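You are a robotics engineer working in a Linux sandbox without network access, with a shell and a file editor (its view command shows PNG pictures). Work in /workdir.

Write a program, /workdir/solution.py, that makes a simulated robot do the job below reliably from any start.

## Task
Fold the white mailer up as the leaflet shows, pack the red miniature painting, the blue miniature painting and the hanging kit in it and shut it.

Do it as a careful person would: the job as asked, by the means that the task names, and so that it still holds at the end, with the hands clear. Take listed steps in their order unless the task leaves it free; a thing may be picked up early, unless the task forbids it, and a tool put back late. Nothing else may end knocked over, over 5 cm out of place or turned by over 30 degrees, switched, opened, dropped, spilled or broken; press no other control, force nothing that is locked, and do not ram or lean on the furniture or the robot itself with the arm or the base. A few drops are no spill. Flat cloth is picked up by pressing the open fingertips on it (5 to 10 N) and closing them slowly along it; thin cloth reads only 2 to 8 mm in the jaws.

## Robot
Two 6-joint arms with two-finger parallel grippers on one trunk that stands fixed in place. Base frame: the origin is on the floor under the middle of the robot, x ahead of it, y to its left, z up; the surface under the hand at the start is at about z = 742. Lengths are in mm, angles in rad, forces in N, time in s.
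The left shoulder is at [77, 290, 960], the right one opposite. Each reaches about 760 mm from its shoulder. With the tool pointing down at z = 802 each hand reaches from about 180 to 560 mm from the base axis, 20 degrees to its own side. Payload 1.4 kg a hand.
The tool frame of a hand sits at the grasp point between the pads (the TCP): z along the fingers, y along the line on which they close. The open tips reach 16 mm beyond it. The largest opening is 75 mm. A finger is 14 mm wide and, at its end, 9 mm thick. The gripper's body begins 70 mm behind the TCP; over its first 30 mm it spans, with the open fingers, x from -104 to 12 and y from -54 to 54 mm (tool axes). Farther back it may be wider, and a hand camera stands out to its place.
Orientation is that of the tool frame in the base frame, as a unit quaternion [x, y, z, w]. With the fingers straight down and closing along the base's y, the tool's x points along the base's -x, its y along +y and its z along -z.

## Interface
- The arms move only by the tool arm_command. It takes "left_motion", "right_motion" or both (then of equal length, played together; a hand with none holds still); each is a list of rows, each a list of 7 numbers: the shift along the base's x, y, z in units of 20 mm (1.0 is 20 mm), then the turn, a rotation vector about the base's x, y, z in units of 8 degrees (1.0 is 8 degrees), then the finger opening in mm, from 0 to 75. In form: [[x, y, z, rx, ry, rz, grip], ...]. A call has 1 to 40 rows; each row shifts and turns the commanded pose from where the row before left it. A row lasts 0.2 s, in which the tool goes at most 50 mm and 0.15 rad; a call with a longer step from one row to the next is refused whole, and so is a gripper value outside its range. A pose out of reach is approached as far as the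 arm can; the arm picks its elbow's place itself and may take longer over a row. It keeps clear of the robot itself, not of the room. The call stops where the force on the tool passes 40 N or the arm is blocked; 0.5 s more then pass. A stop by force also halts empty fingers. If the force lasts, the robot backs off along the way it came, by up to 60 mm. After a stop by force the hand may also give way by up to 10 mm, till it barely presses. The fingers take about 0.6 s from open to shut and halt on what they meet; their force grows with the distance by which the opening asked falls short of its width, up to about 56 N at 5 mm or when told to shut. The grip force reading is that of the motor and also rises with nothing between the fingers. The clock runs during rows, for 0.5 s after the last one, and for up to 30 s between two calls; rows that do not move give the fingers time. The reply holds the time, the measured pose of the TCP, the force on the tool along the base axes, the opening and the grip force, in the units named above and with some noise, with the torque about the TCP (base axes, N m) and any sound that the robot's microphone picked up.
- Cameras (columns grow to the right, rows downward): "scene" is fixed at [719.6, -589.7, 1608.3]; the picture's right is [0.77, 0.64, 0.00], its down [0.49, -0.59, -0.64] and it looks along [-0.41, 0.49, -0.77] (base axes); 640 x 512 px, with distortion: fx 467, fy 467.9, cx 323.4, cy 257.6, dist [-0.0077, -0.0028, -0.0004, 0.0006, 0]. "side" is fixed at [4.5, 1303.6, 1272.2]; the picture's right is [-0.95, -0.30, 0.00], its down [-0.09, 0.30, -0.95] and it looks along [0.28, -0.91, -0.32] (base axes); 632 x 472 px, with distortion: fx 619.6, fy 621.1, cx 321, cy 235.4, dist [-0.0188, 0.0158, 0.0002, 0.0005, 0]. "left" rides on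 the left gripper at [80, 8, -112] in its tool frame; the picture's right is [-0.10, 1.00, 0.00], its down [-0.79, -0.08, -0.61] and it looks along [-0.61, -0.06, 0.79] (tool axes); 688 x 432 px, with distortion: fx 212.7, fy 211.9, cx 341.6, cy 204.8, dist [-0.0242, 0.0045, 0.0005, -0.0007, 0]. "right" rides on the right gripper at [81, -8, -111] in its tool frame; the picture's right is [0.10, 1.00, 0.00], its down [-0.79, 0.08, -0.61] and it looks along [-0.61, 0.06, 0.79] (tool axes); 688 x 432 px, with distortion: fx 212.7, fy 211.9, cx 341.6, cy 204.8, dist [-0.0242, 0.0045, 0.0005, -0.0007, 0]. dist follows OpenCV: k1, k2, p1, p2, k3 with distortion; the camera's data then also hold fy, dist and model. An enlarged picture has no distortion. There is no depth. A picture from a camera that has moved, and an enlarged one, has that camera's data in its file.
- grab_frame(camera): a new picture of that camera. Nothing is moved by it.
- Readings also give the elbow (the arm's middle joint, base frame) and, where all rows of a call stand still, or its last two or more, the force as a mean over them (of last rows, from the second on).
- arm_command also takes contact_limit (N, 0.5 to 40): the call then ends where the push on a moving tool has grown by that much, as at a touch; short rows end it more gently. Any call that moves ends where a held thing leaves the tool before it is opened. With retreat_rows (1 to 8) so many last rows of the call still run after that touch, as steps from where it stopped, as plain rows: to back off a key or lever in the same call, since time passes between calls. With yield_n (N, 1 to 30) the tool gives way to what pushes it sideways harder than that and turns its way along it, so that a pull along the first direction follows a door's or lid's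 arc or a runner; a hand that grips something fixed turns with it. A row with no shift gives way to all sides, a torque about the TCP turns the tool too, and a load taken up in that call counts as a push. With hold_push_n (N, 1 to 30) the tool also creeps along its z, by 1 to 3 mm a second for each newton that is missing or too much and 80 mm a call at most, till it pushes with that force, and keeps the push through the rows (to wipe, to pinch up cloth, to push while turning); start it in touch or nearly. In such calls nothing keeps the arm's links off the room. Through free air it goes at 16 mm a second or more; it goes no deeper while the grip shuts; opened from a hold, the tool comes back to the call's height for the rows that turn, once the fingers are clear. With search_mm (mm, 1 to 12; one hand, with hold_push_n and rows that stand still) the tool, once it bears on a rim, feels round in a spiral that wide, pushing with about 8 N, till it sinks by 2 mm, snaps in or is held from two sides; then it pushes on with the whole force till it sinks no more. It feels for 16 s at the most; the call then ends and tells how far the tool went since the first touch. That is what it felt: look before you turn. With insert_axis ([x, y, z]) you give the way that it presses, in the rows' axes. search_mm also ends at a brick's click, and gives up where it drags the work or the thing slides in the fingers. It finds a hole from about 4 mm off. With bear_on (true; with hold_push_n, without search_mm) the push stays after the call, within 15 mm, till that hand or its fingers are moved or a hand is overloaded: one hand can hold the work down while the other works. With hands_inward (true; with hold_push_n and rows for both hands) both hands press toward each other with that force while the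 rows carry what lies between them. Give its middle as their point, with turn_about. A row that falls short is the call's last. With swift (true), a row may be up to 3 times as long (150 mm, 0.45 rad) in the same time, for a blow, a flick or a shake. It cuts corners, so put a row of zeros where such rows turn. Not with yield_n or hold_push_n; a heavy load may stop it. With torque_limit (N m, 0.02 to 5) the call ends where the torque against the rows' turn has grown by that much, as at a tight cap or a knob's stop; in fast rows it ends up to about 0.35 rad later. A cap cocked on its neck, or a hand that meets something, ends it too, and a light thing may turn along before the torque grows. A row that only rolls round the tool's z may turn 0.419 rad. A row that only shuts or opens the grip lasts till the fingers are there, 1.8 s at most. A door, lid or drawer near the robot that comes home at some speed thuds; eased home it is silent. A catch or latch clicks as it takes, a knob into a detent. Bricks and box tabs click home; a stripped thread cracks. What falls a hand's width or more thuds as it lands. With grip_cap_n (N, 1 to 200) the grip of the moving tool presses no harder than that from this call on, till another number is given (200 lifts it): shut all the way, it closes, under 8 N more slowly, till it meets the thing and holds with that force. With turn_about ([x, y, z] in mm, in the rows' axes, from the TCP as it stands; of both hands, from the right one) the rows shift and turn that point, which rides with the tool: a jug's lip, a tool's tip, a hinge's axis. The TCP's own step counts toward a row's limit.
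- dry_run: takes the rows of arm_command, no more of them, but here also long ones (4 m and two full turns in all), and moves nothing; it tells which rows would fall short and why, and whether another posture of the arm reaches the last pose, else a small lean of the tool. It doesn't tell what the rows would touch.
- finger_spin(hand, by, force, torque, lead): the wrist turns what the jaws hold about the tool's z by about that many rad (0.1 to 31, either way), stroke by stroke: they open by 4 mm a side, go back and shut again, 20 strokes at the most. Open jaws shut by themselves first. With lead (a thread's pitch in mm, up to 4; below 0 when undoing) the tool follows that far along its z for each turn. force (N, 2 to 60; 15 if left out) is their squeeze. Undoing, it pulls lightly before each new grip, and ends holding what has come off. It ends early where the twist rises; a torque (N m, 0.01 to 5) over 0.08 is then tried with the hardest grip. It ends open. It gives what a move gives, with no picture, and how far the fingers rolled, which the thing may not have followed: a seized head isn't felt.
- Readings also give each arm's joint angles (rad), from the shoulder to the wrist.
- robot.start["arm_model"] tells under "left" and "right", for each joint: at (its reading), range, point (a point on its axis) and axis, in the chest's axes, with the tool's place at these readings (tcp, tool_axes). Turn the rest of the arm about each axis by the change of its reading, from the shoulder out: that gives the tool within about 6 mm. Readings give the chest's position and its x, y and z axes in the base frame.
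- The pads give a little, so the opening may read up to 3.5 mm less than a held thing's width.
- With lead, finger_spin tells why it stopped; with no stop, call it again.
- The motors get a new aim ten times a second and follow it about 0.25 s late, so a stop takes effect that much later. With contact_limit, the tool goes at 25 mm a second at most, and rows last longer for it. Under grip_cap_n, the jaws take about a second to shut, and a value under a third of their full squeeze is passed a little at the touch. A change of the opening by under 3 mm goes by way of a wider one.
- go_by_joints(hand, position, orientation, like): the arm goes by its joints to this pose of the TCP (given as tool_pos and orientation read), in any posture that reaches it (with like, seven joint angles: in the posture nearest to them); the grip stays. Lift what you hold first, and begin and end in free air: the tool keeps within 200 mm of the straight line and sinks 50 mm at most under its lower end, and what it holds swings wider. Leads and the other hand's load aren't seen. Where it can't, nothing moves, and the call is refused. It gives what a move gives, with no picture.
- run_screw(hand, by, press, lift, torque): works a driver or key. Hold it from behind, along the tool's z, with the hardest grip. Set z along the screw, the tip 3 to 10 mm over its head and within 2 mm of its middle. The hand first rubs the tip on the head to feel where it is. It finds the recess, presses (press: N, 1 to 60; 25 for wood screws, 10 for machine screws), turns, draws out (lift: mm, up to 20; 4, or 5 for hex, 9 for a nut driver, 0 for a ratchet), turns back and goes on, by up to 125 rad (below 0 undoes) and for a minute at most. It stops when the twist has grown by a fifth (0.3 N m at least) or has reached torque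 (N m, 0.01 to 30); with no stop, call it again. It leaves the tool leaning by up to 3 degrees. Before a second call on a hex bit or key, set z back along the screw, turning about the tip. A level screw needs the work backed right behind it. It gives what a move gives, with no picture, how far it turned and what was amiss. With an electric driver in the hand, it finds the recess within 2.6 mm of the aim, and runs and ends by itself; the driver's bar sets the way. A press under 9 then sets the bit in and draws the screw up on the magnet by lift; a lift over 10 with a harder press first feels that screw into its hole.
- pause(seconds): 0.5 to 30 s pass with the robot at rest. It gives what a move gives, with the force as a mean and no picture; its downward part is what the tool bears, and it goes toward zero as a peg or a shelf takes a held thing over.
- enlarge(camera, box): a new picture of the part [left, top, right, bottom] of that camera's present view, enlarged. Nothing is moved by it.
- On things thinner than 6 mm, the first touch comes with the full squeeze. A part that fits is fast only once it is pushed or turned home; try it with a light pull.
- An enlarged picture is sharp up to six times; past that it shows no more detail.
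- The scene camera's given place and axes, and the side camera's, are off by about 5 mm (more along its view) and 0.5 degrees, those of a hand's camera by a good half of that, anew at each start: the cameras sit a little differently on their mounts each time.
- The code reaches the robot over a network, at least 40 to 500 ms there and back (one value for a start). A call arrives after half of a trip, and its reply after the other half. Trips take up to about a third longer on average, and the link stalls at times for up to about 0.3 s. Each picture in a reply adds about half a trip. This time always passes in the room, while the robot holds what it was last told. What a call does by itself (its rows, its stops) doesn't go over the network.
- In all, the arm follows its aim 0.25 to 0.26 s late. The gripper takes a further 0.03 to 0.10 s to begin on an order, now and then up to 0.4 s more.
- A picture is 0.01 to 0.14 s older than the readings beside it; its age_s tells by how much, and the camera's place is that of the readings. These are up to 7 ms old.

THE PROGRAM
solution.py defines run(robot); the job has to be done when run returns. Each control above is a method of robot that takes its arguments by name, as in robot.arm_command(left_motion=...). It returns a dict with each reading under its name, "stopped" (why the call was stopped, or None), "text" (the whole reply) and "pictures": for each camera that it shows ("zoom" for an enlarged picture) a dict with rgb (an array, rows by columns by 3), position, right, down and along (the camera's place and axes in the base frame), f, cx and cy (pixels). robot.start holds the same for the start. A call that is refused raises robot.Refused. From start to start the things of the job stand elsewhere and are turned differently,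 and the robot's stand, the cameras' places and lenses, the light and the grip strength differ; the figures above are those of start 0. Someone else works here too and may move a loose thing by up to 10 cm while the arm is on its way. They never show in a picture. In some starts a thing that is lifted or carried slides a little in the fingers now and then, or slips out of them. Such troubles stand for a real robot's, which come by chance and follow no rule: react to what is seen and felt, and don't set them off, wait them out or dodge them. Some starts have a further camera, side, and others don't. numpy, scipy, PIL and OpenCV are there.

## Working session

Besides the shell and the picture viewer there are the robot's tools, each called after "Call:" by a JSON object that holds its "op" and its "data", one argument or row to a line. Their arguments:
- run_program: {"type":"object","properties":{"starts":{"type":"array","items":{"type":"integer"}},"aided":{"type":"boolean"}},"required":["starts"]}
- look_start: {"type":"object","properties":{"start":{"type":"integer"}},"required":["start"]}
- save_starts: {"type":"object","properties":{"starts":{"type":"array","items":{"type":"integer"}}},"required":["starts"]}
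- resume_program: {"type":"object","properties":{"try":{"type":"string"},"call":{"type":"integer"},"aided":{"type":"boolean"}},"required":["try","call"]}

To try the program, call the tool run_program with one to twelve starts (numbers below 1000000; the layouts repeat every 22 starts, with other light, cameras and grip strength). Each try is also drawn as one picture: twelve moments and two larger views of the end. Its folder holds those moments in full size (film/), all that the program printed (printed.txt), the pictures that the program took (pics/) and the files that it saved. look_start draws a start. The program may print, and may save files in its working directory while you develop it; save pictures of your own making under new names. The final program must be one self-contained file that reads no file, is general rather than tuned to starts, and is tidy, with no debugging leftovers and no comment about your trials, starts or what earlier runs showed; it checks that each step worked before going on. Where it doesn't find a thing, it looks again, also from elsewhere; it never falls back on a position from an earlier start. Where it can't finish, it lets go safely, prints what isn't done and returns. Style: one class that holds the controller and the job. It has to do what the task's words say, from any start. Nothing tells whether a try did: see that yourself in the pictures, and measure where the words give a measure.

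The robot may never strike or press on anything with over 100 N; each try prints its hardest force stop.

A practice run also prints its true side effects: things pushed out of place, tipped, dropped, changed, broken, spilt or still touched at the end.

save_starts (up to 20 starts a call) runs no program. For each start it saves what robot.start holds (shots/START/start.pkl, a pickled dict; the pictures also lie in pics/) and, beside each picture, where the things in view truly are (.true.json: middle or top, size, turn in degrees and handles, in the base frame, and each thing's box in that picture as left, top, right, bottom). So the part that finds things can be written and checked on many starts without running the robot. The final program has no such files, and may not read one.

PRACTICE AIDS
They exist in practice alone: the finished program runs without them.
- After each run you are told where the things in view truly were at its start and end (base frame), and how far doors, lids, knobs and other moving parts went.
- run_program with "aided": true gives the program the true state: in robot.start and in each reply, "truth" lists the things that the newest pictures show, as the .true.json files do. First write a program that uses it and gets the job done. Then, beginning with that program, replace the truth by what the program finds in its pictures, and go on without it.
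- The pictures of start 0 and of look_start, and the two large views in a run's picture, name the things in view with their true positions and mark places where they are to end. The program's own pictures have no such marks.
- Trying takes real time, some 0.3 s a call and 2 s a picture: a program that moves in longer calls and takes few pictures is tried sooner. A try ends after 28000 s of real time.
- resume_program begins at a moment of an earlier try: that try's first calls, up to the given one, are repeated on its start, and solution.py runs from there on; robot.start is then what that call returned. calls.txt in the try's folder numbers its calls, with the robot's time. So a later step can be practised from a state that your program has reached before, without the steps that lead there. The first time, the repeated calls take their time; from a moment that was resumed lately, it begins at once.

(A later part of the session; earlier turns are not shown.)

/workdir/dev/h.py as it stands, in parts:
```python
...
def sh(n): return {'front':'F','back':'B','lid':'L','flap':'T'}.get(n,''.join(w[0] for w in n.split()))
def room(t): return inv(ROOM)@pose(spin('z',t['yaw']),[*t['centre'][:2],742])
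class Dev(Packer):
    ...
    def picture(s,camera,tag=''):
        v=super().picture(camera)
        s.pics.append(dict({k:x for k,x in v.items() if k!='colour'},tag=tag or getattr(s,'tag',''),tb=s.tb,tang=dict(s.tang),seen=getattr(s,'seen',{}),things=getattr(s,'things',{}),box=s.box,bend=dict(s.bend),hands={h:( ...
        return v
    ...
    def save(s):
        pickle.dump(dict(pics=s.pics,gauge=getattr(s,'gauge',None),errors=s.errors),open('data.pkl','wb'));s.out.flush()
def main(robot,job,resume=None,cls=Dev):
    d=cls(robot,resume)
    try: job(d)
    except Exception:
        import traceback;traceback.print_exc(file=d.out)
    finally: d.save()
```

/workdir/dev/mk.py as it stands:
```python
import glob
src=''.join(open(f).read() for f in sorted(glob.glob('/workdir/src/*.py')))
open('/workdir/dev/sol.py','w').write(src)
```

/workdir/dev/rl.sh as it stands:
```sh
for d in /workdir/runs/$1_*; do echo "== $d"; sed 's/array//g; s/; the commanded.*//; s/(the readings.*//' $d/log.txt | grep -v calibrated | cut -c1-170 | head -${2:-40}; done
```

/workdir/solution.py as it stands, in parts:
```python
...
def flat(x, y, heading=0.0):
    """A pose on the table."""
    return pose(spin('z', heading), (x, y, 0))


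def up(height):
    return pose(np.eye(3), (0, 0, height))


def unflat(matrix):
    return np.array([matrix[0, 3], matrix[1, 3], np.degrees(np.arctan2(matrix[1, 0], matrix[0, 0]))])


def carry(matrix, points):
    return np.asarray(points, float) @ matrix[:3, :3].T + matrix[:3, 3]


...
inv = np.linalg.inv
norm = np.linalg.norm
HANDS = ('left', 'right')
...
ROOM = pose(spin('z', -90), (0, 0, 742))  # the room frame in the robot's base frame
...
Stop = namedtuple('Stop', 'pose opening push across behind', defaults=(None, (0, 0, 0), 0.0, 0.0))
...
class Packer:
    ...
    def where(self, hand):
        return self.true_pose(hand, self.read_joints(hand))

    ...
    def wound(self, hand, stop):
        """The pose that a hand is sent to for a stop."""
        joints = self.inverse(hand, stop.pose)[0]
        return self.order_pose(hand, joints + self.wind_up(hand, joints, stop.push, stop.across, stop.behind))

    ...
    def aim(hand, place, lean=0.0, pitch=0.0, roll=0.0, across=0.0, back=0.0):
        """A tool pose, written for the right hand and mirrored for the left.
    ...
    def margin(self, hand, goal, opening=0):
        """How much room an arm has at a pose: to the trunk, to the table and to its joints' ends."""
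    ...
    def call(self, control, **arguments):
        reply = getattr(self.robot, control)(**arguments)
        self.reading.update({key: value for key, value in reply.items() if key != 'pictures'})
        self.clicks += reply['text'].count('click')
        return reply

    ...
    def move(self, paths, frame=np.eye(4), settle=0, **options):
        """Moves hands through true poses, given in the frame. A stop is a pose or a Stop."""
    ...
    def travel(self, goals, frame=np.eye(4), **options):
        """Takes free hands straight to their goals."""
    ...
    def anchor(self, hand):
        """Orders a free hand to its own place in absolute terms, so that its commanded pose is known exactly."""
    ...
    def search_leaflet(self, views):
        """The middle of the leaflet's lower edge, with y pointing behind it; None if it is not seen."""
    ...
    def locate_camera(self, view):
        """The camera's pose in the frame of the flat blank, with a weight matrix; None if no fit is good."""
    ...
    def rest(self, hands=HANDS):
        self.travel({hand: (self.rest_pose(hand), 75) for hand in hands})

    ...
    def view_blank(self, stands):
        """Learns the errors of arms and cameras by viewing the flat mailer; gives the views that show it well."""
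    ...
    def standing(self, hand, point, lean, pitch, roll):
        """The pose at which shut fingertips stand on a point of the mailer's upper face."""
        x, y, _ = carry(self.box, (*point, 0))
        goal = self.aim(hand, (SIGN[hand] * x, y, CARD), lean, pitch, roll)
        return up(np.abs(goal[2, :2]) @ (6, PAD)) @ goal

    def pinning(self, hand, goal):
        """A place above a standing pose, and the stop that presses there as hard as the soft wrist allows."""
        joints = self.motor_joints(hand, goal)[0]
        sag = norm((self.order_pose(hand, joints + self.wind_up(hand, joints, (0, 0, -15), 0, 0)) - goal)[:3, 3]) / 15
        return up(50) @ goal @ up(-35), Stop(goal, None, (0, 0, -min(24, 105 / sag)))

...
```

```bash
cd /workdir/runs/111_start4/pics; python3 -c "
from PIL import Image
fs=['012_left.png','015_left.png','000_scene.png','000_side.png']
ims=[Image.open(f).convert('RGB') for f in fs]
W=Image.new('RGB',(1376,432+512))
W.paste(ims[0],(0,0));W.paste(ims[1],(688,0));W.paste(ims[2],(0,432));W.paste(ims[3],(688,432));W.save('/workdir/v/l4.png')"; cat /workdir/runs/096_start4/log.txt | cut -c1-200 | head -40; cat /workdir/runs/099_start26/log.txt | cut -c1-200 | head -40
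```

```text
   calibrated 2 [0.3 0.1] [  4.3 473.    5.8]
(0, 0, np.float64(-13.59203067552188))
   !! 10 None ['left hand out of reach, approached as far as the arm can: row 7 (row 7: the arm would meet the other arm; short by 11.0 mm and 0.052 rad)']
[13] near l:[-159.4   71.1  198.4] l5 p45 F[-1.1 -1.6 -1.1] w0.0 r:[-45.   30.1  78.4] l29 p22 F[ 5.7 -8.4  1.7] w0.0
       near box [  8. 482.   6.] None {'L': 1.3}
   !! 13 stopped in row 10 (right hand): the force on the tool passed its limit at 40 N (the readings are from after the stop); the commanded pose is now the measured one []
[16] pinned l:[-159.8   71.1  198.7] l5 p45 F[ 0.4  0.5 -0.4] w0.0 r:[-62.1  48.7  15.8] l30 p23 F[-0.4  1.7  0.7] w0.0
       pinned box [  8. 486.   7.] None {'L': 1.4}
   !! 15 stopped in row 15 (right hand): the force on the tool passed its limit at 40 N (the readings are from after the stop) (forearm on the other arm); the commanded pose is now the measured one []
[20] tip0 l:[-139.5  148.5  193.3] l2 p58 F[0.3 0.9 0.5] w0.0 r:[-52.2  41.8  14.2] l27 p22 F[-0.7  1.8  0.6] w0.0
       tip0 box [  9. 486.   8.] None {'L': 1.5}
   !! 17 stopped in row 24 (right hand): the force on the tool passed its limit at 40 N (the readings are from after the stop); the commanded pose is now the measured one []
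[26] tip4 l:[-111.4  275.7  203.7] l19 p77 F[ 1.9  3.8 -0.7] w0.0 r:[-45.6  35.   12.1] l27 p20 F[-0.4  0.7  1.7] w0.0
       tip4 box [ 13. 483.   8.] None {'L': 1.3}
   !! 19 stopped in row 15 (right hand): the force on the tool passed its limit at 40 N (the readings are from after the stop); the commanded pose is now the measured one []
[30] tip8 l:[-102.   307.9  224.9] l40 p80 F[1.4 1.2 0.1] w0.0 r:[-43.3  28.5  13. ] l26 p19 F[-0.7  1.   0.6] w0.0
       tip8 box [ 16. 506.   8.] None {'L': 1.3}
   !! 21 stopped in row 12 (right hand): the force on the tool passed its limit at 40 N (the readings are from after the stop); the commanded pose is now the measured one []
[33] tip12 l:[-99.4 319.6 226.7] l40 p80 F[-0.1  0.4  0.1] w0.0 r:[-40.9  25.2  13.5] l25 p19 F[-1.9  1.5 -0.7] w0.0
       tip12 box [ 18. 516.   9.] None {'L': 1.1}
   !! 23 stopped in row 15 (right hand): the force on the tool passed its limit at 40 N (the readings are from after the stop); the commanded pose is now the measured one []
[37] tip16 l:[-98.9 333.6 217.5] l36 p78 F[-1.1 -1.5 -0.3] w0.0 r:[-40.   20.4  12.5] l25 p18 F[-1.   1.9  1.7] w0.0
       tip16 box [ 18. 529.   9.] None {'L': 1.1}
   !! 25 stopped in row 13 (right hand): the force on the tool passed its limit at 40 N (the readings are from after the stop); the commanded pose is now the measured one []
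[41] tip8 l:[-102.2  306.5  205.6] l29 p78 F[-1.7 -2.1  0.9] w0.0 r:[-37.9  24.4  12. ] l24 p19 F[-0.4  1.5  0.1] w0.0
       tip8 box [ 18. 529.   9.] None {'L': 1.1}
   !! 27 stopped in row 11 (right hand): the force on the tool passed its limit at 40 N (the readings are from after the stop); the commanded pose is now the measured one []
[44] tip0 l:[-109.7  278.6  176. ] l20 p77 F[-0.4 -1.  -0.1] w0.0 r:[-34.9  30.8  13.1] l24 p20 F[-0.3  2.8 -0.4] w0.0
       tip0 box [ 19. 528.   9.] ('leaf', array([-280.9,  672. ,    6. ]), 0, 'corner', array([-64. , 178.2])) {'L': 1.1}
   !! 29 stopped in row 1 (left hand): the arm was blocked (forearm on the other arm); the commanded pose is now the measured one ['left hand out of reach, approached as far as the arm can: row 1 (row
[45] off l:[-110.8  279.2  176.6] l20 p77 F[0.3 0.7 0.3] w0.0 r:[-34.4  31.4  13.3] l24 p20 F[-1.  -0.7 -0.2] w0.0
       off box [ 18. 528.   9.] ('leaf', array([-282.9,  671. ,    6. ]), 0, 'corner', array([-65.1, 177.4])) {'L': 1.1}
   calibrated 2 [0.3 0.1] [  4.3 524.8  11.8]
[-303.9  651.2    9. ] [-66.2 176.6   0. ] 67
        box [ 10. 527.  10.] None {'L': 1.1}
   calibrated 2 [0.2 0.1] [  1.8 470.7   5.7]
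   leaflet (array([-349.9,  618.7,    5.7]), array([-125.3,  182. ,    0. ])) 11
  [20] rocked 0 box [ 12. 483.   8.] leaf [-286.3  635.7    4. ] corner [-64.6 178.1] {'L': 2.3}
   !! 14 stopped in row 2 (right hand): the arm was blocked (hand on something outside); the commanded pose is now the measured one []
  [21] rocked 1 box [ 13. 482.   8.] leaf [-284.6  632.9    5. ] corner [-64.  179.8] {}
   !! 15 stopped in row 20 (right hand): the arm was blocked (hand on something outside); the commanded pose is now the measured one []
  [26] rocked 2 box [ 13. 481.   7.] leaf [-283.9  637.6    3. ] corner [-66.2 177. ] {}
   !! 16 stopped in row 20 (right hand): the arm was blocked (hand on something outside); the commanded pose is now the measured one []
  [31] rocked 3.5 box [ 12. 480.   5.] leaf [-278.6  644.6    2. ] corner [-65.5 178.3] {}
   !! 17 stopped in row 20 (right hand): the force on the tool passed its limit at 40 N (the readings are from after the stop); the commanded pose is now the measured one []
  [36] rocked 5 box [ 11. 480.   5.] leaf [-278.3  648.5    1. ] corner [-64.  178.4] {}
  [41] rocked 6 box [ 10. 479.   4.] leaf [-275.   652.5    0. ] corner [-62.7 178.3] {'L': 2.0}
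   calibrated 2 [0.2 0.1] [ -6.6 469.8   6.1]
   leaflet (array([-299.6,  627.4,    2.6]), array([-64.8, 175.1,   0. ])) 66
   !! 31 None ['right hand out of reach, approached as far as the arm can: row 8 (row 8: the arm would meet the other arm; short by 25.0 mm and 0.052 rad)']
   !! 32 None ['right hand out of reach, approached as far as the arm can: row 1 (row 1: the arm would meet the other arm; short by 12.0 mm and 0.0 rad)']
  [70] rocked 0 box [ -5. 472.   5.] {}
  [71] rocked 1 box [ -3. 472.   5.] {}
   !! 35 stopped in row 1 (right hand): the arm was blocked (hand on something outside); the commanded pose is now the measured one []
  [72] rocked 2 box [ -1. 474.   5.] {}
  [76] rocked 3.5 box [  2. 482.   5.] {'L': 1.7}
  [77] rocked 5 box [  1. 483.   5.] {'L': 1.8}
   !! 38 stopped in row 1 (right hand): the force on the tool passed its limit at 40 N (the readings are from after the stop); the commanded pose is now the measured one []
  [78] rocked 6 box [  2. 487.   5.] {}
   !! 39 None ['left hand out of reach, approached as far as the arm can: row 5 (row 5: the arm would meet the other arm; short by 12.0 mm and 0.0 rad)', 'right hand out of reach, approached as far as
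   calibrated 2 [0.2 0.1] [ -1.9 469.1  12.2]
   leaflet (array([-344.7,  583.4,    9. ]), array([-101.3,  172.5,    0. ])) 17
   !! 53 stopped in row 6 (right hand): the force on the tool passed its limit at 40 N (the readings are from after the stop); the commanded pose is now the measured one []
  [105] rocked 0 box [ 20. 486.  17.] {'L': 3.6}
   !! 54 stopped in row 20 (right hand): the force on the tool passed its limit at 40 N (the readings are from after the stop); the commanded pose is now the measured one []
  [110] rocked 1 box [ 29. 495.  19.] leaf [-291.3  580.    13. ] corner [-66.3 162.7] {'L': 4.1}
   !! 55 stopped in row 2 (right hand): the force on the tool passed its limit at 40 N (the readings are from after the stop); the commanded pose is now the measured one []
  [111] rocked 2 box [ 32. 498.  19.] leaf [-289.7  578.4   14. ] corner [-68.8 162.4] {'L': 3.6}
   !! 56 stopped in row 14 (right hand): the force on the tool passed its limit at 40 N (the readings are from after the stop); the commanded pose is now the measured one []
  [114] rocked 3.5 box [ 35. 507.  21.] leaf [-289.7  581.4   14. ] corner [-68.  160.2] {'L': 3.8}
  [119] rocked 5 box [ 33. 514.  21.] leaf [-294.3  590.    13. ] corner [-70.4 159. ] {'L': 2.8}
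  [119] rocked 6 box [ 32. 513.  21.] leaf [-294.3  593.    13. ] corner [-68.  162.4] {'B': 2.6}
   calibrated 2 [0.2 0.1] [ 43.4 494.5  30.1]
   leaflet (array([-294.5,  518.5,   20.1]), array([-73.4, 154.1,   0. ])) 79
   !! 73 stopped in row 6 (right hand): the arm was blocked (hand on something outside); the commanded pose is now the measured one []Traceback (most recent call last):
  File "<string>", line 6, in <module>
    W.paste(ims[0],(0,0));W.paste(ims[1],(688,0));W.paste(ims[2],(0,432));W.paste(ims[3],(688,432));W.save('/workdir/v/l4.png')
                                                                                                    ~~~~~~^^^^^^^^^^^^^^^^^^^^^
    fp = builtins.open(filename, "w+b")
NotADirectoryError: [Errno 20] Not a directory: '/workdir/v/l4.png'
```

View /workdir/v/l4.png

```text
The path /workdir/v/l4.png does not exist. Please provide a valid path.
```

```bash
cd /workdir/runs/111_start4/pics; python3 -c "
from PIL import Image
fs=['012_left.png','015_left.png','000_scene.png','000_side.png']
ims=[Image.open(f).convert('RGB') for f in fs]
W=Image.new('RGB',(1376,432+512))
W.paste(ims[0],(0,0));W.paste(ims[1],(688,0));W.paste(ims[2],(0,432));W.paste(ims[3],(688,432));W.save('/tmp/l4.png')"; cat /workdir/runs/111_start4/pics/../printed.txt | head; ls /workdir/shots | head -40
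```

```text
0
1
10
11
12
13
14
15
16
17
18
19
2
20
21
22
23
24
25
26
27
28
29
3
30
31
32
33
34
35
36
37
38
39
4
5
6
7
8
9
```

View /tmp/l4.png

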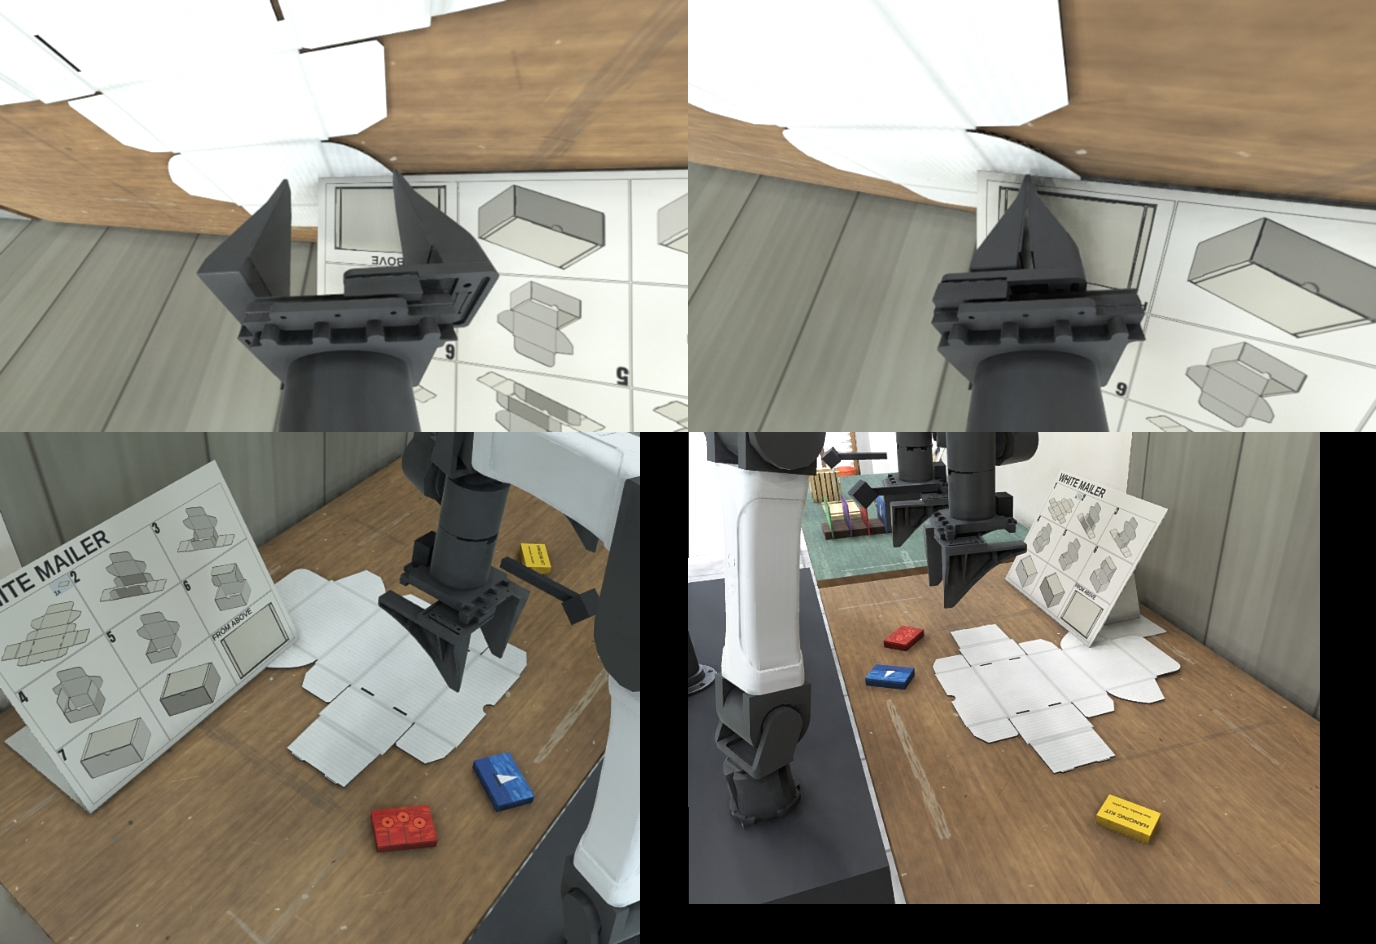

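```bash
cd /workdir; for r in 090 091 092 093; do echo "=== $r"; grep -v "^import\|^from" runs/${r}_start4/solution.py | tail -32 | cut -c1-230; echo ---; sed 's/array//g; s/; the commanded.*//; s/(the readings.*//' runs/${r}_start4/log.txt | cut -c1-190 | head -32; done
```

```text
=== 090
def run(robot): main(robot,job)
def job(d):
    def st(tag):
        L=d.things.get('leaflet')
        print(tag,d.reading['time'],unflat(d.tb),L and {k:v for k,v in L.items() if k!='box'},{sh(k):v for k,v in d.tang.items() if abs(v)>.2})
    for h in HANDS: d.anchor(h)
    d.picture('left');d.picture('scene');st('0')
    d.box=d.tb
    X=carry(d.box,(-135,195,0))
    for tag,off,stance in (('a',(-10,-70,50),(0,25,0)),('b',(60,-20,45),(-30,10,-60))):
        try:
            d.travel({'left':(d.aim('left',(-(X[0]+off[0]),X[1]+off[1],off[2]),*stance),75)})
        except Failure as e: print(e)
        v=d.picture('left',tag);st(tag)
        u=d.project(v,X);box=[int(b) for b in(u[0]-90,u[1]-60,u[0]+90,u[1]+60)]
        try:
            r=d.call('enlarge',camera='left',box=box);d.pics.append(dict(rgb=list(r['pictures'].values())[0]['rgb'],tag=tag,camera='z'))
        except Exception as e: print(e)
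    d.rest()
    for c in d.cams:
        if c not in HANDS: d.zoom(c,(-135,195,10),200,c)
    for i in range(3):
        d.call('pause',seconds=10);d.picture('left');st('p')
---
0 1.8 [  8. 471.   2.] None {'lfe': 0.3, 'rfe': 0.4, 'lt': 0.4, 'li': 0.4, 'lbe': 0.3}
a 4.8 [  8. 474.   3.] {'name': 'leaflet', 'centre': [736.0, 282.0, 875.0], 'size': [420.0, 193.0, 265.0], 'yaw': -87.0, 'tilt': 0, 'foot_top_z': [742.0, 1007.0]} {'lfe': 0.6, 'rfe': 0.4, 'l
a place is out of reach of the left hand
b 4.8 [  8. 474.   3.] {'name': 'leaflet', 'centre': [735.0, 283.0, 875.0], 'size': [420.0, 193.0, 265.0], 'yaw': -87.0, 'tilt': 0, 'foot_top_z': [742.0, 1007.0]} {'lfe': 0.5, 'rfe': 0.4, 'l
    #6 scene L=1? | dM [0.2 6.  3. ] 
    #7 side L=1? | dM [0.2 6.  3. ] 
p 20.8 [  7. 490.   9.] None {'lfe': 0.3, 'rfe': -0.6, 'lt': 0.5, 'li': 0.4, 'lbe': 0.3, 'rbe': -0.6, 'B': 0.4, 'L': 1.2, 'T': -0.5}
p 31.8 [  1. 485.  10.] None {'lfe': 0.3, 'rfe': -0.5, 'lt': 0.5, 'li': 0.4, 'lbe': 0.3, 'rbe': -0.4, 'B': 0.4, 'L': 1.2, 'T': -0.5}
p 42.8 [ -5. 481.  11.] None {'lfe': 0.3, 'rfe': -0.4, 'lt': 0.5, 'li': 0.4, 'lo': 0.3, 'lbe': 0.4, 'rbe': -0.6, 'B': 0.4, 'L': 1.2, 'T': -0.5}
=== 091
class D(Dev):
    def tr(s,tag=''):
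        L=s.things.get('leaflet')
        if L:
            P=room(L)@flat(0,-96.5);print('      true leaflet',unflat(P),L['tilt'])
        print('      ',tag,s.reading['time'],'true box',unflat(s.tb),{sh(k):v for k,v in s.tang.items() if abs(v)>.8})
    def note(s,*w):
        super().note(*w)
        if w[0]=='leaflet': s.tr()
def run(robot): main(robot,job,cls=D)
def job(d):
    d.K=dict(X=(-60,120,20),size=600)
    d.BLIND=1
    for h in HANDS: d.anchor(h)
    d.free_blank()
    d.picture('scene');d.tr()
---
   calibrated 4 [1.7 3.1 1.8 7.9] [  1.3 466.2   2.9]
   leaflet [-320.  635.    2.] 0.76 16
        9.4 true box [  8. 477.   5.] {}
   draw [ 39.1 -51.9] 166.87 (np.float64(-152.95657822707534), np.float64(632.8284084724545))
   !! 12 stopped in row 1 (right hand): the force on the tool passed its limit at 40 N 
[20] barred l:[-145.9  174.1   20.8] l17 p44 F[0.1 0.2 0.1] w0.0 r:[47.2  5.8 22.3] l0 p2 F[-2.   2.7  1.8] w0.0
      true leaflet [-285.6  636.9    5. ] 0
       barred 19.5 true box [ 12. 486.   8.] {'L': 1.2}
   !! 13 stopped in row 7 (right hand): the force on the tool passed its limit at 40 N 
[22] pressed l:[-145.8  173.9   20.5] l17 p44 F[-0.3  0.2 -0.6] w0.0 r:[45.  11.4 23.6] l1 p3 F[-1.6  2.6 -0.3] w0.0
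      true leaflet [-282.3  637.7    4. ] 0
       pressed 21.6 true box [ 15. 484.   7.] {'L': 1.3}
   !! 14 stopped in row 12 (right hand): the force on the tool passed its limit at 40 N 
[25] drawn l:[-145.8  173.8   20.5] l17 p44 F[-1.  -0.1  0.6] w0.0 r:[49.4  2.2 22.3] l0 p1 F[-1.   0.8 -0.1] w0.0
      true leaflet [-271.3  637.7    4. ] 0
       drawn 24.6 true box [ 21. 479.   6.] {'L': 1.3}
   !! 15 stopped in row 3 (right hand): the force on the tool passed its limit at 40 N 
[26] drawn l:[-145.8  173.8   20.4] l17 p44 F[-0.6  0.4  0.3] w0.0 r:[51.5 -1.1 22.6] l0 p0 F[-0.8  1.4 -0.4] w0.0
      true leaflet [-270.3  637.7    4. ] 0
       drawn 25.9 true box [ 22. 479.   6.] {'L': 1.2}
   !! 16 stopped in row 4 (right hand): the force on the tool passed its limit at 40 N 
[27] drawn l:[-145.6  173.9   20.6] l17 p44 F[0.  0.1 0.5] w0.0 r:[ 57.2 -11.5  21.3] l-0 p-0 F[0.3 0.3 0. ] w0.0
      true leaflet [-269.3  637.7    4. ] 0
       drawn 27.4 true box [ 23. 479.   6.] {'L': 1.2}
   !! 17 stopped in row 5 (right hand): the force on the tool passed its limit at 40 N 
[29] drawn l:[-145.6  173.8   20.5] l17 p44 F[-0.3  0.5  0.5] w0.0 r:[ 63.9 -23.   20.2] l-0 p-1 F[-0.7  0.3 -0.9] w0.0
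      true leaflet [-267.9  637.6    3. ] 0
       drawn 29.1 true box [ 24. 479.   6.] {'L': 1.2}
   calibrated 4 [0.9 0.9 1.1 0.8] [ 20.  468.    6.3]
   leaflet [-340.  615.    4.] 0.76 11
        42.0 true box [ 18. 468.   5.] {'L': 1.2}
   draw [ 34.6 -42.7] 197.63 (np.float64(-147.90965056016074), np.float64(620.4127305567935))
=== 092
class D(Dev):
    def tr(s,tag=''):
        L=s.things.get('leaflet')
        if L:
            P=room(L)@flat(0,-96.5);print('      true leaflet',unflat(P),L['tilt'])
        print('      ',tag,s.reading['time'],'true box',unflat(s.tb),{sh(k):v for k,v in s.tang.items() if abs(v)>.8})
    def note(s,*w):
        super().note(*w)
        if w[0]=='leaflet': s.tr()
def run(robot): main(robot,job,cls=D)
def job(d):
    d.K=dict(X=(-60,120,20),size=600)
    d.BLIND=1
    for h in HANDS: d.anchor(h)
    d.free_blank()
    d.picture('scene');d.tr()
---
   calibrated 2 [0.3 0.1] [  4.1 473.4   5.8]
   leaflet (([-290.3,  628.6,    5.3]), 63)
        7.8 true box [  8. 476.   4.] {}
   draw [ 67.9 -80.1] 173.69 (np.float64(-116.23514602889287), np.float64(632.5945331710669))
   !! 11 None ["right hand out of reach, approached as far as the arm can: row 8 (row 8: the arm would meet the robot's body; short by 0.0 mm and 0.0 rad)"]
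[16] pressed l:[-106.   171.5   28.9] l19 p43 F[ 0.3 -1.   1.4] w0.0 r:[53.4  3.4  3. ] l0 p0 F[ 3.5 -9.9  3.4] w0.0
       pressed 16.3 true box [ 11. 483.   7.] {'L': 1.3}
   !! 12 stopped in row 2 (left hand): the force on the tool changed by as much as was asked
[18] felt l:[-107.   170.7   24.2] l19 p42 F[-2.5 -3.   0. ] w0.0 r:[49.5  7.3  2.9] l1 p1 F[ 0.6 -0.1  2.2] w0.0
       felt 17.5 true box [ 14. 481.   7.] {'L': 1.3}
   !! 13 None ['left hand out of reach, approached as far as the arm can: row 1 (row 1: the arm would meet the other arm; short by 12.0 mm and 0.0 rad)']
[19] barred l:[-107.6  171.5   24.4] l19 p42 F[ 0.8  0.5 -0.5] w0.0 r:[47.2  9.2  2.7] l1 p2 F[-1.9  7.2  8.2] w0.0
       barred 18.7 true box [ 18. 479.   6.] {'L': 1.2}
   !! 14 stopped in row 2 (right hand): the force on the tool passed its limit at 40 N 
[20] drawn l:[-108.4  171.8   24.3] l19 p42 F[-0.7 -0.3  0.8] w0.0 r:[48.2 11.5  5.4] l1 p2 F[-1.6  1.6 -0.1] w0.0
       drawn 19.8 true box [ 19. 480.   6.] {'L': 1.4}
   !! 15 stopped in row 3 (right hand): the force on the tool passed its limit at 40 N 
[21] drawn l:[-108.7  172.    24.4] l19 p42 F[ 0.2  2.1 -0.3] w0.0 r:[48.1 11.2  5.7] l2 p4 F[ 0.8  0.4 -0.9] w0.0
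       drawn 21.1 true box [ 21. 479.   6.] {'L': 1.5}
   !! 16 stopped in row 6 (right hand): the force on the tool passed its limit at 40 N 
[23] drawn l:[-109.2  172.4   24.5] l19 p42 F[ 0.7  0.8 -0.6] w0.0 r:[49.4 12.   6.9] l4 p8 F[-0.7  1.8  0.4] w0.0
       drawn 23.0 true box [ 24. 477.   6.] {'L': 1.3}
   calibrated 2 [0.3 0.1] [ 14.1 466.4   8.4]
   leaflet (([-335.1,  605.9,    6.3]), 15)
        34.1 true box [ 17. 470.   7.] {'L': 1.3}
   draw [ 59.5 -67.6] 179.84 (np.float64(-155.02673839622653), np.float64(613.8657100618881))
[43] pressed l:[-145.9  172.6   31.9] l22 p42 F[-0.2 -2.2  1.1] w0.0 r:[49.5  5.   5.3] l0 p1 F[-0.5 -0.   2.3] w0.0
      true leaflet [-276.6  615.9    5. ] 0
       pressed 42.9 true box [ 15. 463.   6.] {}
   !! 29 stopped in row 1 (right hand): the force on the tool passed its limit at 40 N 
[44] felt l:[-146.1  173.1   31.6] l22 p42 F[-0.1 -1.1  0.1] w0.0 r:[49.1  7.3  8.8] l1 p2 F[-1.1  3.7 -0.7] w0.0
      true leaflet [-275.6  615.9    5. ] 0
=== 093
class D(Dev):
    def tr(s,tag=''):
        L=s.things.get('leaflet')
        if L: P=room(L)@flat(0,-96.5)
        print('      ',tag,'box',unflat(s.tb),L and ('leaf',unflat(P),'corner',carry(inv(s.tb)@P,(210,0,0))[:2]),{sh(k):v for k,v in s.tang.items() if abs(v)>.8})
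def run(robot): main(robot,job,cls=D)
def job(d):
    d.K=dict(X=(-60,120,20),size=600)
    d.BLIND=1
    for h in HANDS: d.anchor(h)
    views=d.view_blank([((190, 400, 220), 0, 20, 0)])
    print([v['camera'] for v in views])
    leaflet=d.search_leaflet(views)
    leaflet=d.tb@inv(d.box)@leaflet;d.box=d.tb;d.errors={h:np.zeros(24) for h in HANDS}
    points=d.caught(leaflet,10);along=min(180,points[points[:,1]<points[:,1].min()+15,0].mean())
    def bar(y,push=0):
        x,y,_=carry(leaflet,(along,y,0))
        return Stop(d.aim('left',(-x,y,28),15,50,90),0,(0,push,0))
    goal=d.standing('right',(40,20),50,0,45)
    above,pin=d.pinning('right',goal);print(pin.push)
    d.travel({'left':bar(-30),'right':(above,0)});d.note('near')
    d.move({'right':[up(10)@goal,up(-6)@goal,pin]},step=12);d.note('pinned')
    for y,f in((5,0),(20,4),(35,6),(50,8)):
        d.move({'left':bar(y,f)},step=6);d.note(f'push{y}')
    way=np.array([35,-45.])
    for share in(0,.5,1):
        d.move({'right':Stop(flat(*way*share)@goal,None,(*way*10/norm(way),-14))},step=8);d.note('pull')
    d.move({'right':[flat(*way)@goal,up(60)@flat(*way)@goal],'left':up(40)@bar(-30).pose});d.note('off')
    views=d.view_blank([((190, 400, 220), 0, 20, 0)]);leaflet=d.search_leaflet(views)
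    print(unflat(leaflet),carry(inv(d.box)@leaflet,(210,0,0)),len(d.caught(leaflet,4)));d.tr()
    d.call('pause',seconds=10);d.tr()
---
   calibrated 2 [0.3 0.1] [  4.3 473.7   6. ]
['left', 'right']
(0, 0, np.float64(-19.1086846281543))
[14] near l:[-106.4  152.3   22.3] l18 p49 F[ 0.3 -0.   0.6] w0.0 r:[65.7 20.5 77.3] l50 p3 F[-0.1 -2.9  1. ] w0.0
       near box [  8. 483.   7.] None {'L': 1.4}
[18] pinned l:[-106.3  152.4   21.9] l18 p49 F[-0.4 -1.8  1. ] w0.0 r:[50.2 25.7  3.4] l47 p4 F[-2.4 -2.4 14.8] w0.0
       pinned box [ 12. 487.   7.] None {'lo': 1.0, 'L': 1.0}
   !! 12 stopped in row 2 (right hand): the force on the tool passed its limit at 40 N 
[19] push5 l:[-105.8  155.9   21.5] l19 p49 F[ 0.6  2.4 -0.2] w0.0 r:[47.  28.6 12.5] l50 p5 F[-0.7 -3.6  0.8] w0.0
       push5 box [ 12. 489.   7.] None {'L': 1.6}
[22] push20 l:[-102.6  219.    51.7] l21 p53 F[-1.9 -6.5  2. ] w0.0 r:[49.3 33.  12.1] l49 p5 F[-0.5  0.2  2.9] w0.0
       push20 box [ 21. 506.   7.] None {'L': 1.0}
[24] push35 l:[-103.2  239.9   63.1] l23 p55 F[-3.4 -9.   3.4] w0.0 r:[49.2 33.1 12.1] l49 p5 F[ 2.3 -0.8  2.5] w0.0
       push35 box [ 25. 523.   8.] None {'L': 1.1}
[26] push50 l:[-104.2  251.7   69.5] l21 p55 F[-3.1 -8.9  4.6] w0.0 r:[49.1 32.8 12. ] l49 p5 F[-0.1 -0.9  2.4] w0.0
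       push50 box [ 26. 531.   9.] None {'L': 1.0}
   !! 16 stopped in row 3 (right hand): the force on the tool passed its limit at 40 N 
[27] pull l:[-104.   250.2   71.1] l20 p55 F[-0.1 -0.9 -0.2] w0.0 r:[50.5 33.2 14.1] l49 p5 F[-0.2  5.2 -0.4] w0.0
       pull box [ 25. 530.   8.] None {'L': 1.3}
[32] pull l:[-102.9  251.1   72.1] l21 p56 F[-0.4 -0.5  0.1] w0.0 r:[ 83.6 -13.9   3.2] l46 p2 F[ 5.   7.4 19.2] w0.0
       pull box [ 29. 527.   6.] ('leaf', ([-263.6,  679.9,    5. ]), 'corner', ([-65. , 178.9])) {'rfe': 0.9, 'L': 1.1}
[33] pull l:[-100.9  251.7   73.5] l22 p56 F[ 0.5 -0.5  0. ] w0.0 r:[ 91.5 -29.7   2.9] l46 p3 F[-1.   8.4 16.2] w0.0
       pull box [ 30. 523.   4.] ('leaf', ([-257.9,  683.6,    3. ]), 'corner', ([-66.1, 176.7])) {'rfe': 0.9, 'L': 1.2}
[35] off l:[-107.7  151.3   55.7] l19 p48 F[ 0.4  2.  -1.1] w0.0 r:[ 73.6 -29.6  60.8] l49 p2 F[ 0.5  3.3 -2.5] w0.0
       off box [ 24. 519.   3.] None {'L': 1.0}
   calibrated 2 [0.3 0.1] [ -2.1 520.    4.8]
[-351.2  672.3    4.6] [-125.   180.4    0. ] 12
        box [  3. 523.   3.] None {'L': 1.0}
        box [-21. 524.   3.] None {'L': 1.0}
```

```bash
cd /workdir; grep -n "def standing" -A48 solution.py | head -120; grep -n "def search_leaflet" -A34 solution.py
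```

```text
908:    def standing(self, hand, point, lean, pitch, roll):
909-        """The pose at which shut fingertips stand on a point of the mailer's upper face."""
910-        x, y, _ = carry(self.box, (*point, 0))
911-        goal = self.aim(hand, (SIGN[hand] * x, y, CARD), lean, pitch, roll)
912-        return up(np.abs(goal[2, :2]) @ (6, PAD)) @ goal
913-
914-    def pinning(self, hand, goal):
915-        """A place above a standing pose, and the stop that presses there as hard as the soft wrist allows."""
916-        joints = self.motor_joints(hand, goal)[0]
917-        sag = norm((self.order_pose(hand, joints + self.wind_up(hand, joints, (0, 0, -15), 0, 0)) - goal)[:3, 3]) / 15
918-        return up(50) @ goal @ up(-35), Stop(goal, None, (0, 0, -min(24, 105 / sag)))
919-
920-    def card(self, bend, names=PANELS):
921-        """Panels at the given angles as a hull."""
922-        poses, parts = self.panel_poses({**self.bend, **bend}), {}
923-        for name in names:
924-            rim = self.rim(name, 8)[0]
925-            rings = [rim.mean(0) + share * (rim[::skip] - rim.mean(0)) for share, skip in ((1, 1), (.7, 2), (.35, 4))]
926-            parts[name] = carry(self.box @ poses[name], np.concatenate(rings)), CARD / 2
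927-        return parts
928-
929-    @staticmethod
930-    def on_side(outer, rolled, along, off):
931-        """(x, z) of a point on the right side's inner wall, `off` from its outer face."""
932-        whole = outer + rolled
933-        return (np.array([93.5, CARD / 2]) + polar(73, outer) + polar(6.5, outer + rolled / 2)
934-                + polar(along, whole) + polar(off, whole - 90))
935-
936-    def finger(self, hand, place, push, lean, pitch, roll):
937-        """A stop with the inner edge of the shut fingertips at (x, z), pushing with a force in that plane."""
938-        across = -PAD * np.sign(np.cos(np.radians(roll)))
939-        return Stop(self.aim(hand, (place[0], 0, place[1]), lean, pitch, roll, across), 0,
940-                    (SIGN[hand] * push[0], 0, push[1]), across)
941-
942-    def behind(self, hand, angle, normal, axial, *stance):
943-        """A stop with the fingers behind the edge of a wall whose crease is the frame's y axis."""
944-        place = polar(WALL, angle) + polar(CARD / 2, angle - 90) + (0, CARD / 2) - polar(18, max(90, angle))
945-        return self.finger(hand, place, polar(normal, angle + 90) - polar(axial, angle), *stance)
946-
947-    def on_front(self, hand, lean, pitch, roll, radius=42, tilt=0, push=(0, 0)):
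948-        """A stop with the front wall between the jaws and the floor tilted up about its back crease."""
949-        x, z = polar(113, tilt) + polar(radius, 90 - lean)
950-        goal = flat(0, 56.5, -90 * SIGN[hand]) @ self.aim(hand, (x, 0, z), lean, pitch, roll)
951-        return Stop(goal, None, (0, -push[0], push[1]))
952-
953-    def behind_back(self, angle, lean, normal, axial):
954-        """A stop with the left fingertips behind the back wall, just below the lid's crease."""
955-        stop = self.finger('left', polar(62, angle) + polar(CARD / 2, angle - 90) + (0, CARD / 2),
956-                           polar(normal, angle + 90) - polar(axial, angle), lean, 10, 0)
616:    def search_leaflet(self, views):
617-        """The middle of the leaflet's lower edge, with y pointing behind it; None if it is not seen."""
618-        corner, half = flat(*-TABLE[0, 0, :2]), LEAFLET[0] / 2
619-        blank = self.stencil([outline for *_, outline in PANELS.values()], corner @ self.box, TABLE.shape[:2])
620-        table = self.table_map(views) * (1 - cv2.dilate(blank, np.ones((3, 3)))) * (TABLE[..., 1] < 830)
621-        leaflet, match = self.search(table, [mirrored([(half, 0), (half, 25)])], range(-60, 61, 2),
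622-                                     [mirrored([(half + 50, 15), (half + 50, 80)])])
623-        if match < 0.45:
624-            return None
625-        view = min(views, key=lambda view: norm((view['pose'] - leaflet)[:3, 3]))
626-        corners = [(-half, 36, 74), (-half, 0, 3), (half, 0, 3), (half, 36, 74)]
627-        points = np.concatenate([np.linspace(start, end, 30)[2:-2] for start, end in zip(corners, corners[1:])])
628-        directions = np.repeat(np.diff(corners, axis=0), 26, 0) / 100
629-        for reach in (20, 8, 3):
630-            pixels = self.project(view, carry(leaflet, points))
631-            tangent = self.project(view, carry(leaflet, points + directions)) - pixels
632-            outward = np.c_[-tangent[:, 1], tangent[:, 0]] / norm(tangent, axis=1)[:, None]
633-            found, offsets = self.edges(view, pixels, outward, reach)
634-
635-            def misses(change):
636-                moved = self.project(view, carry(leaflet @ flat(*change), points)) - pixels
637-                return np.r_[((moved * outward).sum(1) - offsets)[found], change / 20]
638-
639-            leaflet = leaflet @ flat(*refine(misses, np.zeros(3), 5, reach / 5)[0])
640-        return leaflet
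641-
642-    def locate_camera(self, view):
643-        """The camera's pose in the frame of the flat blank, with a weight matrix; None if no fit is good."""
644-        guess = inv(self.box) @ view['pose']
645-        for turn in np.radians(5) * np.r_[np.zeros((1, 3)), np.eye(3), -np.eye(3)]:
646-            fit = self.fit_camera(view, guess @ pose(rot(turn), 0))
647-            if fit and norm(unrot(inv(guess) @ fit[0])) < np.radians(12) and norm((fit[0] - guess)[:3, 3]) < 50:
648-                return fit
649-        return None
650-
```

```bash
cd /workdir; (cd dev; python3 mk.py); cat > dev/x113.py <<'E'
import sys; sys.path.insert(0,'/workdir/dev')
from h import *
class D(Dev):
    REP=0
    def tr(s,tag=''):
        L=s.things.get('leaflet')
        if L: P=room(L)@flat(0,-96.5)
        o=[]
        for h in HANDS:
            o+=[h[0],carry(inv(s.box)@s.where(h),(0,0,16)).round(),(np.array(s.reading[h+'_ft_force'])@ROOM[:3,:3]).round()]
        print(f'  [{s.reading["time"]:.0f}]',tag,'box',unflat(s.tb),*(('leaf',unflat(P),'corner',carry(inv(s.tb)@P,(210,0,0))[:2]) if L else ()),{sh(k):v for k,v in s.tang.items() if abs(v)>2},*o)
    def shot(s,tag):
        s.picture('left',tag); s.tr(tag)
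    def local(s):
        v=s.picture('left','hover'); f=s.locate_camera(v)
        if f: s.box=v['pose']@inv(f[0])
        s.tr('hover'); return v
def run(robot): main(robot,job,cls=D)
def job(d):
    for h in HANDS: d.anchor(h)
    views=d.view_blank([((190, 400, 220), 0, 20, 0)])
    leaflet=d.search_leaflet(views); rel=inv(d.box)@leaflet
    print(unflat(rel),carry(rel,(210,0,0)))
    goal=d.standing('right',(115,-92),35,20,45)
    above,pin=d.pinning('right',goal);print(pin.push)
    way=np.array([-.55,.83])@leaflet[:2,:2].T
    def bar(s,f=0,z=22):
        x,y,_=carry(leaflet,(185,10,0))+(*way*s,0)
        return Stop(d.aim('left',(-x,y,z),15,50,90),0,(*way*f,-.45*f))
    d.travel({'right':(above,0)})
    d.move({'right':[up(10)@goal,up(-6)@goal,pin]},step=12);d.shot('pinned')
    d.travel({'left':bar(-30,0,40)});d.shot('near')
    d.move({'left':bar(-10)},step=10);d.shot('near')
    for s,f in((0,2),(10,6),(20,10),(30,14),(45,16),(60,16),(75,16)):
        d.move({'left':bar(s,f),'right':Stop(goal,None,(*-way*f*.6,pin.push[2]))},step=6);d.shot(f'push{s}')
    d.move({'right':[goal,up(60)@goal],'left':[bar(40).pose,up(30)@bar(0).pose]},step=15);d.shot('off')
    d.rest();d.picture('scene');d.tr('end')
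E
cp dev/x113.py solution.py
```

```text
(no output)
```

Call:
{"op": "run_program", "data": {
  "starts": [4],
  "aided": true
}}

```text
start 4: the program ran to its end; ended at 62 s after 36 calls; force stops 3, the hardest at 41 N; side effects: none; picture: runs/113_start4/film.png
truly, at the start (base frame, mm): white mailer middle [469.0, -7.0, 744.0], turned -89.0 degrees; red miniature painting middle [316.0, 238.0, 750.0], turned -133.0 degrees; white mailer inside top [473.0, -7.0, 745.0], turned -89.0 degrees; blue miniature painting middle [259.0, 93.0, 750.0], turned 147.0 degrees; hanging kit middle [468.0, -373.0, 750.0], turned 128.0 degrees; white mailer left front ear middle [376.0, 106.0, 744.0], turned to 0.5 degrees (shut 90.0, open 0.0); white mailer right front ear middle [379.0, -124.0, 743.0], turned to 0.3 degrees (shut 90.0, open 0.0); white mailer left wall top middle [466.0, 163.0, 744.0], turned to 0.4 degrees (shut 90.0, open 0.0); white mailer left inner wall middle [466.0, 202.0, 744.0], turned to 0.4 degrees (shut 90.0, open 0.0); white mailer left outer wall middle [467.0, 123.0, 744.0], turned to -0.0 degrees (shut 90.0, open 0.0); white mailer front wall middle [376.0, -9.0, 744.0], turned to 0.0 degrees (shut 90.0, open 0.0); white mailer right outer wall middle [471.0, -137.0, 743.0], turned to 0.1 degrees (shut 90.0, open 0.0); white mailer right wall top middle [472.0, -177.0, 743.0], turned to 0.0 degrees (shut 90.0, open 0.0); white mailer right inner wall middle [472.0, -216.0, 743.0], turned to 0.1 degrees (shut 90.0, open 0.0); white mailer left back ear middle [559.0, 109.0, 744.0], turned to 0.2 degrees (shut 90.0, open 0.0); white mailer right back ear middle [562.0, -121.0, 744.0], turned to 0.4 degrees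 (shut 90.0, open 0.0)
truly, at the end (base frame, mm): white mailer middle [511.0, 41.0, 744.0], turned -91.0 degrees; red miniature painting middle [316.0, 238.0, 750.0], turned -133.0 degrees; white mailer inside top [515.0, 41.0, 745.0], turned -91.0 degrees; blue miniature painting middle [259.0, 93.0, 750.0], turned 147.0 degrees; hanging kit middle [468.0, -373.0, 750.0], turned 128.0 degrees; white mailer left front ear middle [420.0, 158.0, 744.0], turned to 0.3 degrees (shut 90.0, open 0.0); white mailer left inner wall middle [513.0, 251.0, 744.0], turned to 0.4 degrees (shut 90.0, open 0.0); white mailer left wall top middle [513.0, 211.0, 744.0], turned to 0.5 degrees (shut 90.0, open 0.0); white mailer left outer wall middle [512.0, 171.0, 744.0], turned to 0.2 degrees (shut 90.0, open 0.0); white mailer right inner wall middle [508.0, -168.0, 744.0], turned to 0.0 degrees (shut 90.0, open 0.0); white mailer right wall top middle [509.0, -128.0, 744.0], turned to -0.1 degrees (shut 90.0, open 0.0); white mailer right front ear middle [418.0, -73.0, 744.0], turned to -0.2 degrees (shut 90.0, open 0.0); white mailer front wall middle [418.0, 43.0, 744.0], turned to 0.1 degrees (shut 90.0, open 0.0); white mailer right outer wall middle [509.0, -89.0, 744.0], turned to -0.2 degrees (shut 90.0, open 0.0); white mailer left back ear middle [604.0, 156.0, 744.0], turned to 0.4 degrees (shut 90.0, open 0.0); white mailer right back ear middle [601.0, -75.0, 744.0], turned to 0.1 degrees (shut 90.0, open 0.0)
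truly, parts that move: white mailer left front ear turns from 90 (shut) to 0 (open) degrees: 0.5 at the start, 0.3 to 1.1 on the way, 0.3 at the end; white mailer right front ear turns from 90 (shut) to 0 (open) degrees: 0.3 at the start, -0.4 to 0.5 on the way, -0.2 at the end; white mailer left wall top turns from 90 (shut) to 0 (open) degrees: 0.4 at the start, 0.2 to 0.5 on the way, 0.5 at the end; white mailer left inner wall turns from 90 (shut) to 0 (open) degrees: 0.4 at the start, 0.2 to 0.4 on the way, 0.4 at the end; white mailer left outer wall turns from 90 (shut) to 0 (open) degrees: -0 at the start, -0.1 to 0.8 on the way, 0.2 at the end; white mailer front wall turns from 90 (shut) to 0 (open) degrees: 0 at the start, 0 to 0.2 on the way, 0.1 at the end; white mailer right outer wall turns from 90 (shut) to 0 (open) degrees: 0.1 at the start, -0.3 to 0.5 on the way, -0.2 at the end; white mailer right wall top turns from 90 (shut) to 0 (open) degrees: 0 at the start, -0.2 to 0.1 on the way, -0.1 at the end
```

```bash
cd /workdir; sed -i 's/cut -c1-170/cut -c1-210/' dev/rl.sh; bash dev/rl.sh 113
```

```text
== /workdir/runs/113_start4
[-276.4  183.8   -0.3] [-66.4 182.7   0. ]
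(0, 0, np.float64(-20.61501720258197))
  [15] pinned box [  8. 483.   6.] {} l [-209.  -63.  223.] [-1. -2. -1.] r [119. -96.   4.] [-1.  1. 20.]
  [19] near box [  9. 483.   6.] {} l [-80. 168.  33.] [-2. -5.  3.] r [119. -96.   4.] [ 1. -2. 24.]
  [20] near box [ 11. 485.   5.] {} l [-82. 185.  25.] [ -2. -12.   9.] r [119. -96.   4.] [-0.  0. 18.]
   !! 17 stopped in row 4 (right hand): the arm was blocked (hand on something outside)
  [23] push0 box [ 11. 490.   4.] {} l [-77. 198.  40.] [ 0.  0. -1.] r [113. -84.  14.] [-1.  1.  0.]
   !! 19 stopped in row 24 (right hand): the force on the tool passed its limit at 40 N 
  [28] push10 box [  7. 500.   3.] {} l [-87. 213.  44.] [1. 2. 0.] r [116. -90.  13.] [-1.  2.  0.]
   !! 21 stopped in row 27 (right hand): the force on the tool passed its limit at 40 N 
  [35] push20 box [-16. 522.   3.] leaf [-297.9  687.6    3. ] corner [-62.9 180.2] {} l [-159.  230.   26.] [ 3. -3.  4.] r [120. -94.  10.] [0. 0. 2.]
   !! 23 stopped in row 29 (right hand): the force on the tool passed its limit at 41 N 
  [42] push30 box [-37. 518.   0.] leaf [-310.   697.5    0. ] corner [-63.  179.5] {} l [-171.  238.   31.] [ 1.  1. -1.] r [118. -95.  10.] [-1. -0.  3.]
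   !! 25 None ["right hand out of reach, approached as far as the arm can: row 29 (row 29: the arm would meet the robot's body; short by 6.0 mm and 0.017 rad)"]
  [49] push45 box [-37. 519.   0.] leaf [-310.   697.5    0. ] corner [-63.  178.5] {} l [-176.  241.   28.] [  5. -15.  11.] r [ 124. -111.   -3.] [-1.  1. 33.]
   !! 27 None ["right hand out of reach, approached as far as the arm can: row 1 (row 1: the arm would meet the robot's body; short by 4.0 mm and 0.017 rad)"]
  [50] push60 box [-37. 519.   0.] leaf [-310.   697.5    0. ] corner [-63.  178.5] {} l [-177.  241.   28.] [  5. -20.  13.] r [ 124. -111.   -3.] [-2.  2. 33.]
   !! 29 None ["right hand out of reach, approached as far as the arm can: row 1 (row 1: the arm would meet the robot's body; short by 4.0 mm and 0.017 rad)"]
  [51] push75 box [-37. 519.   0.] leaf [-310.   697.5    0. ] corner [-63.  178.5] {} l [-177.  241.   28.] [  6. -22.  14.] r [ 124. -111.   -3.] [-2.  1. 32.]
  [56] off box [-36. 514.  -1.] {} l [-101.  193.   39.] [ 2.  2. -1.] r [119. -97.  58.] [ 0.  0. -3.]
  [62] end box [-41. 511.  -1.] {} l [-281.  -80.  198.] [-1.  1. -1.] r [ 248. -133.  199.] [-0. -2. -0.]
```

```bash
cd /workdir; python3 - <<'E'
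s=open('dev/x113.py').read()
i=s.index("    way=np.array([-.55")
s=s[:i]+'''    way=np.array([-.5,.866])@leaflet[:2,:2].T
    def bar(s,f=0,z=20):
        x,y,_=carry(leaflet,(190,8,0))+(*way*s,0)
        return Stop(d.aim('left',(-x,y,z),-8,58,90),0,(*way*f,-.55*f))
    print(d.margin('left',bar(0).pose),d.margin('left',bar(60).pose),[norm((d.wound('left',bar(0,f))-bar(0).pose)[:3,3]) for f in (10,20)])
    d.travel({'right':(above,0)})
    d.move({'right':[up(10)@goal,up(-6)@goal,pin]},step=12);d.shot('pinned')
    d.travel({'left':bar(-40,0,40)});d.shot('near')
    d.move({'left':bar(-15)},step=10);d.shot('near')
    for s,f in((0,2),(0,8),(0,14),(5,18),(10,22),(20,22),(35,22)):
        d.move({'left':bar(s,f)},step=6);d.call('pause',seconds=1.5);d.shot(f'push{s},{f}')
    d.move({'left':[bar(10).pose,up(30)@bar(-20).pose]},step=15);d.move({'right':[goal,up(60)@goal]},step=15);d.shot('off')
    d.rest();d.picture('scene');d.tr('end')
'''
open('dev/x114.py','w').write(s)
E
cp dev/x114.py solution.py
```

```text
(no output)
```

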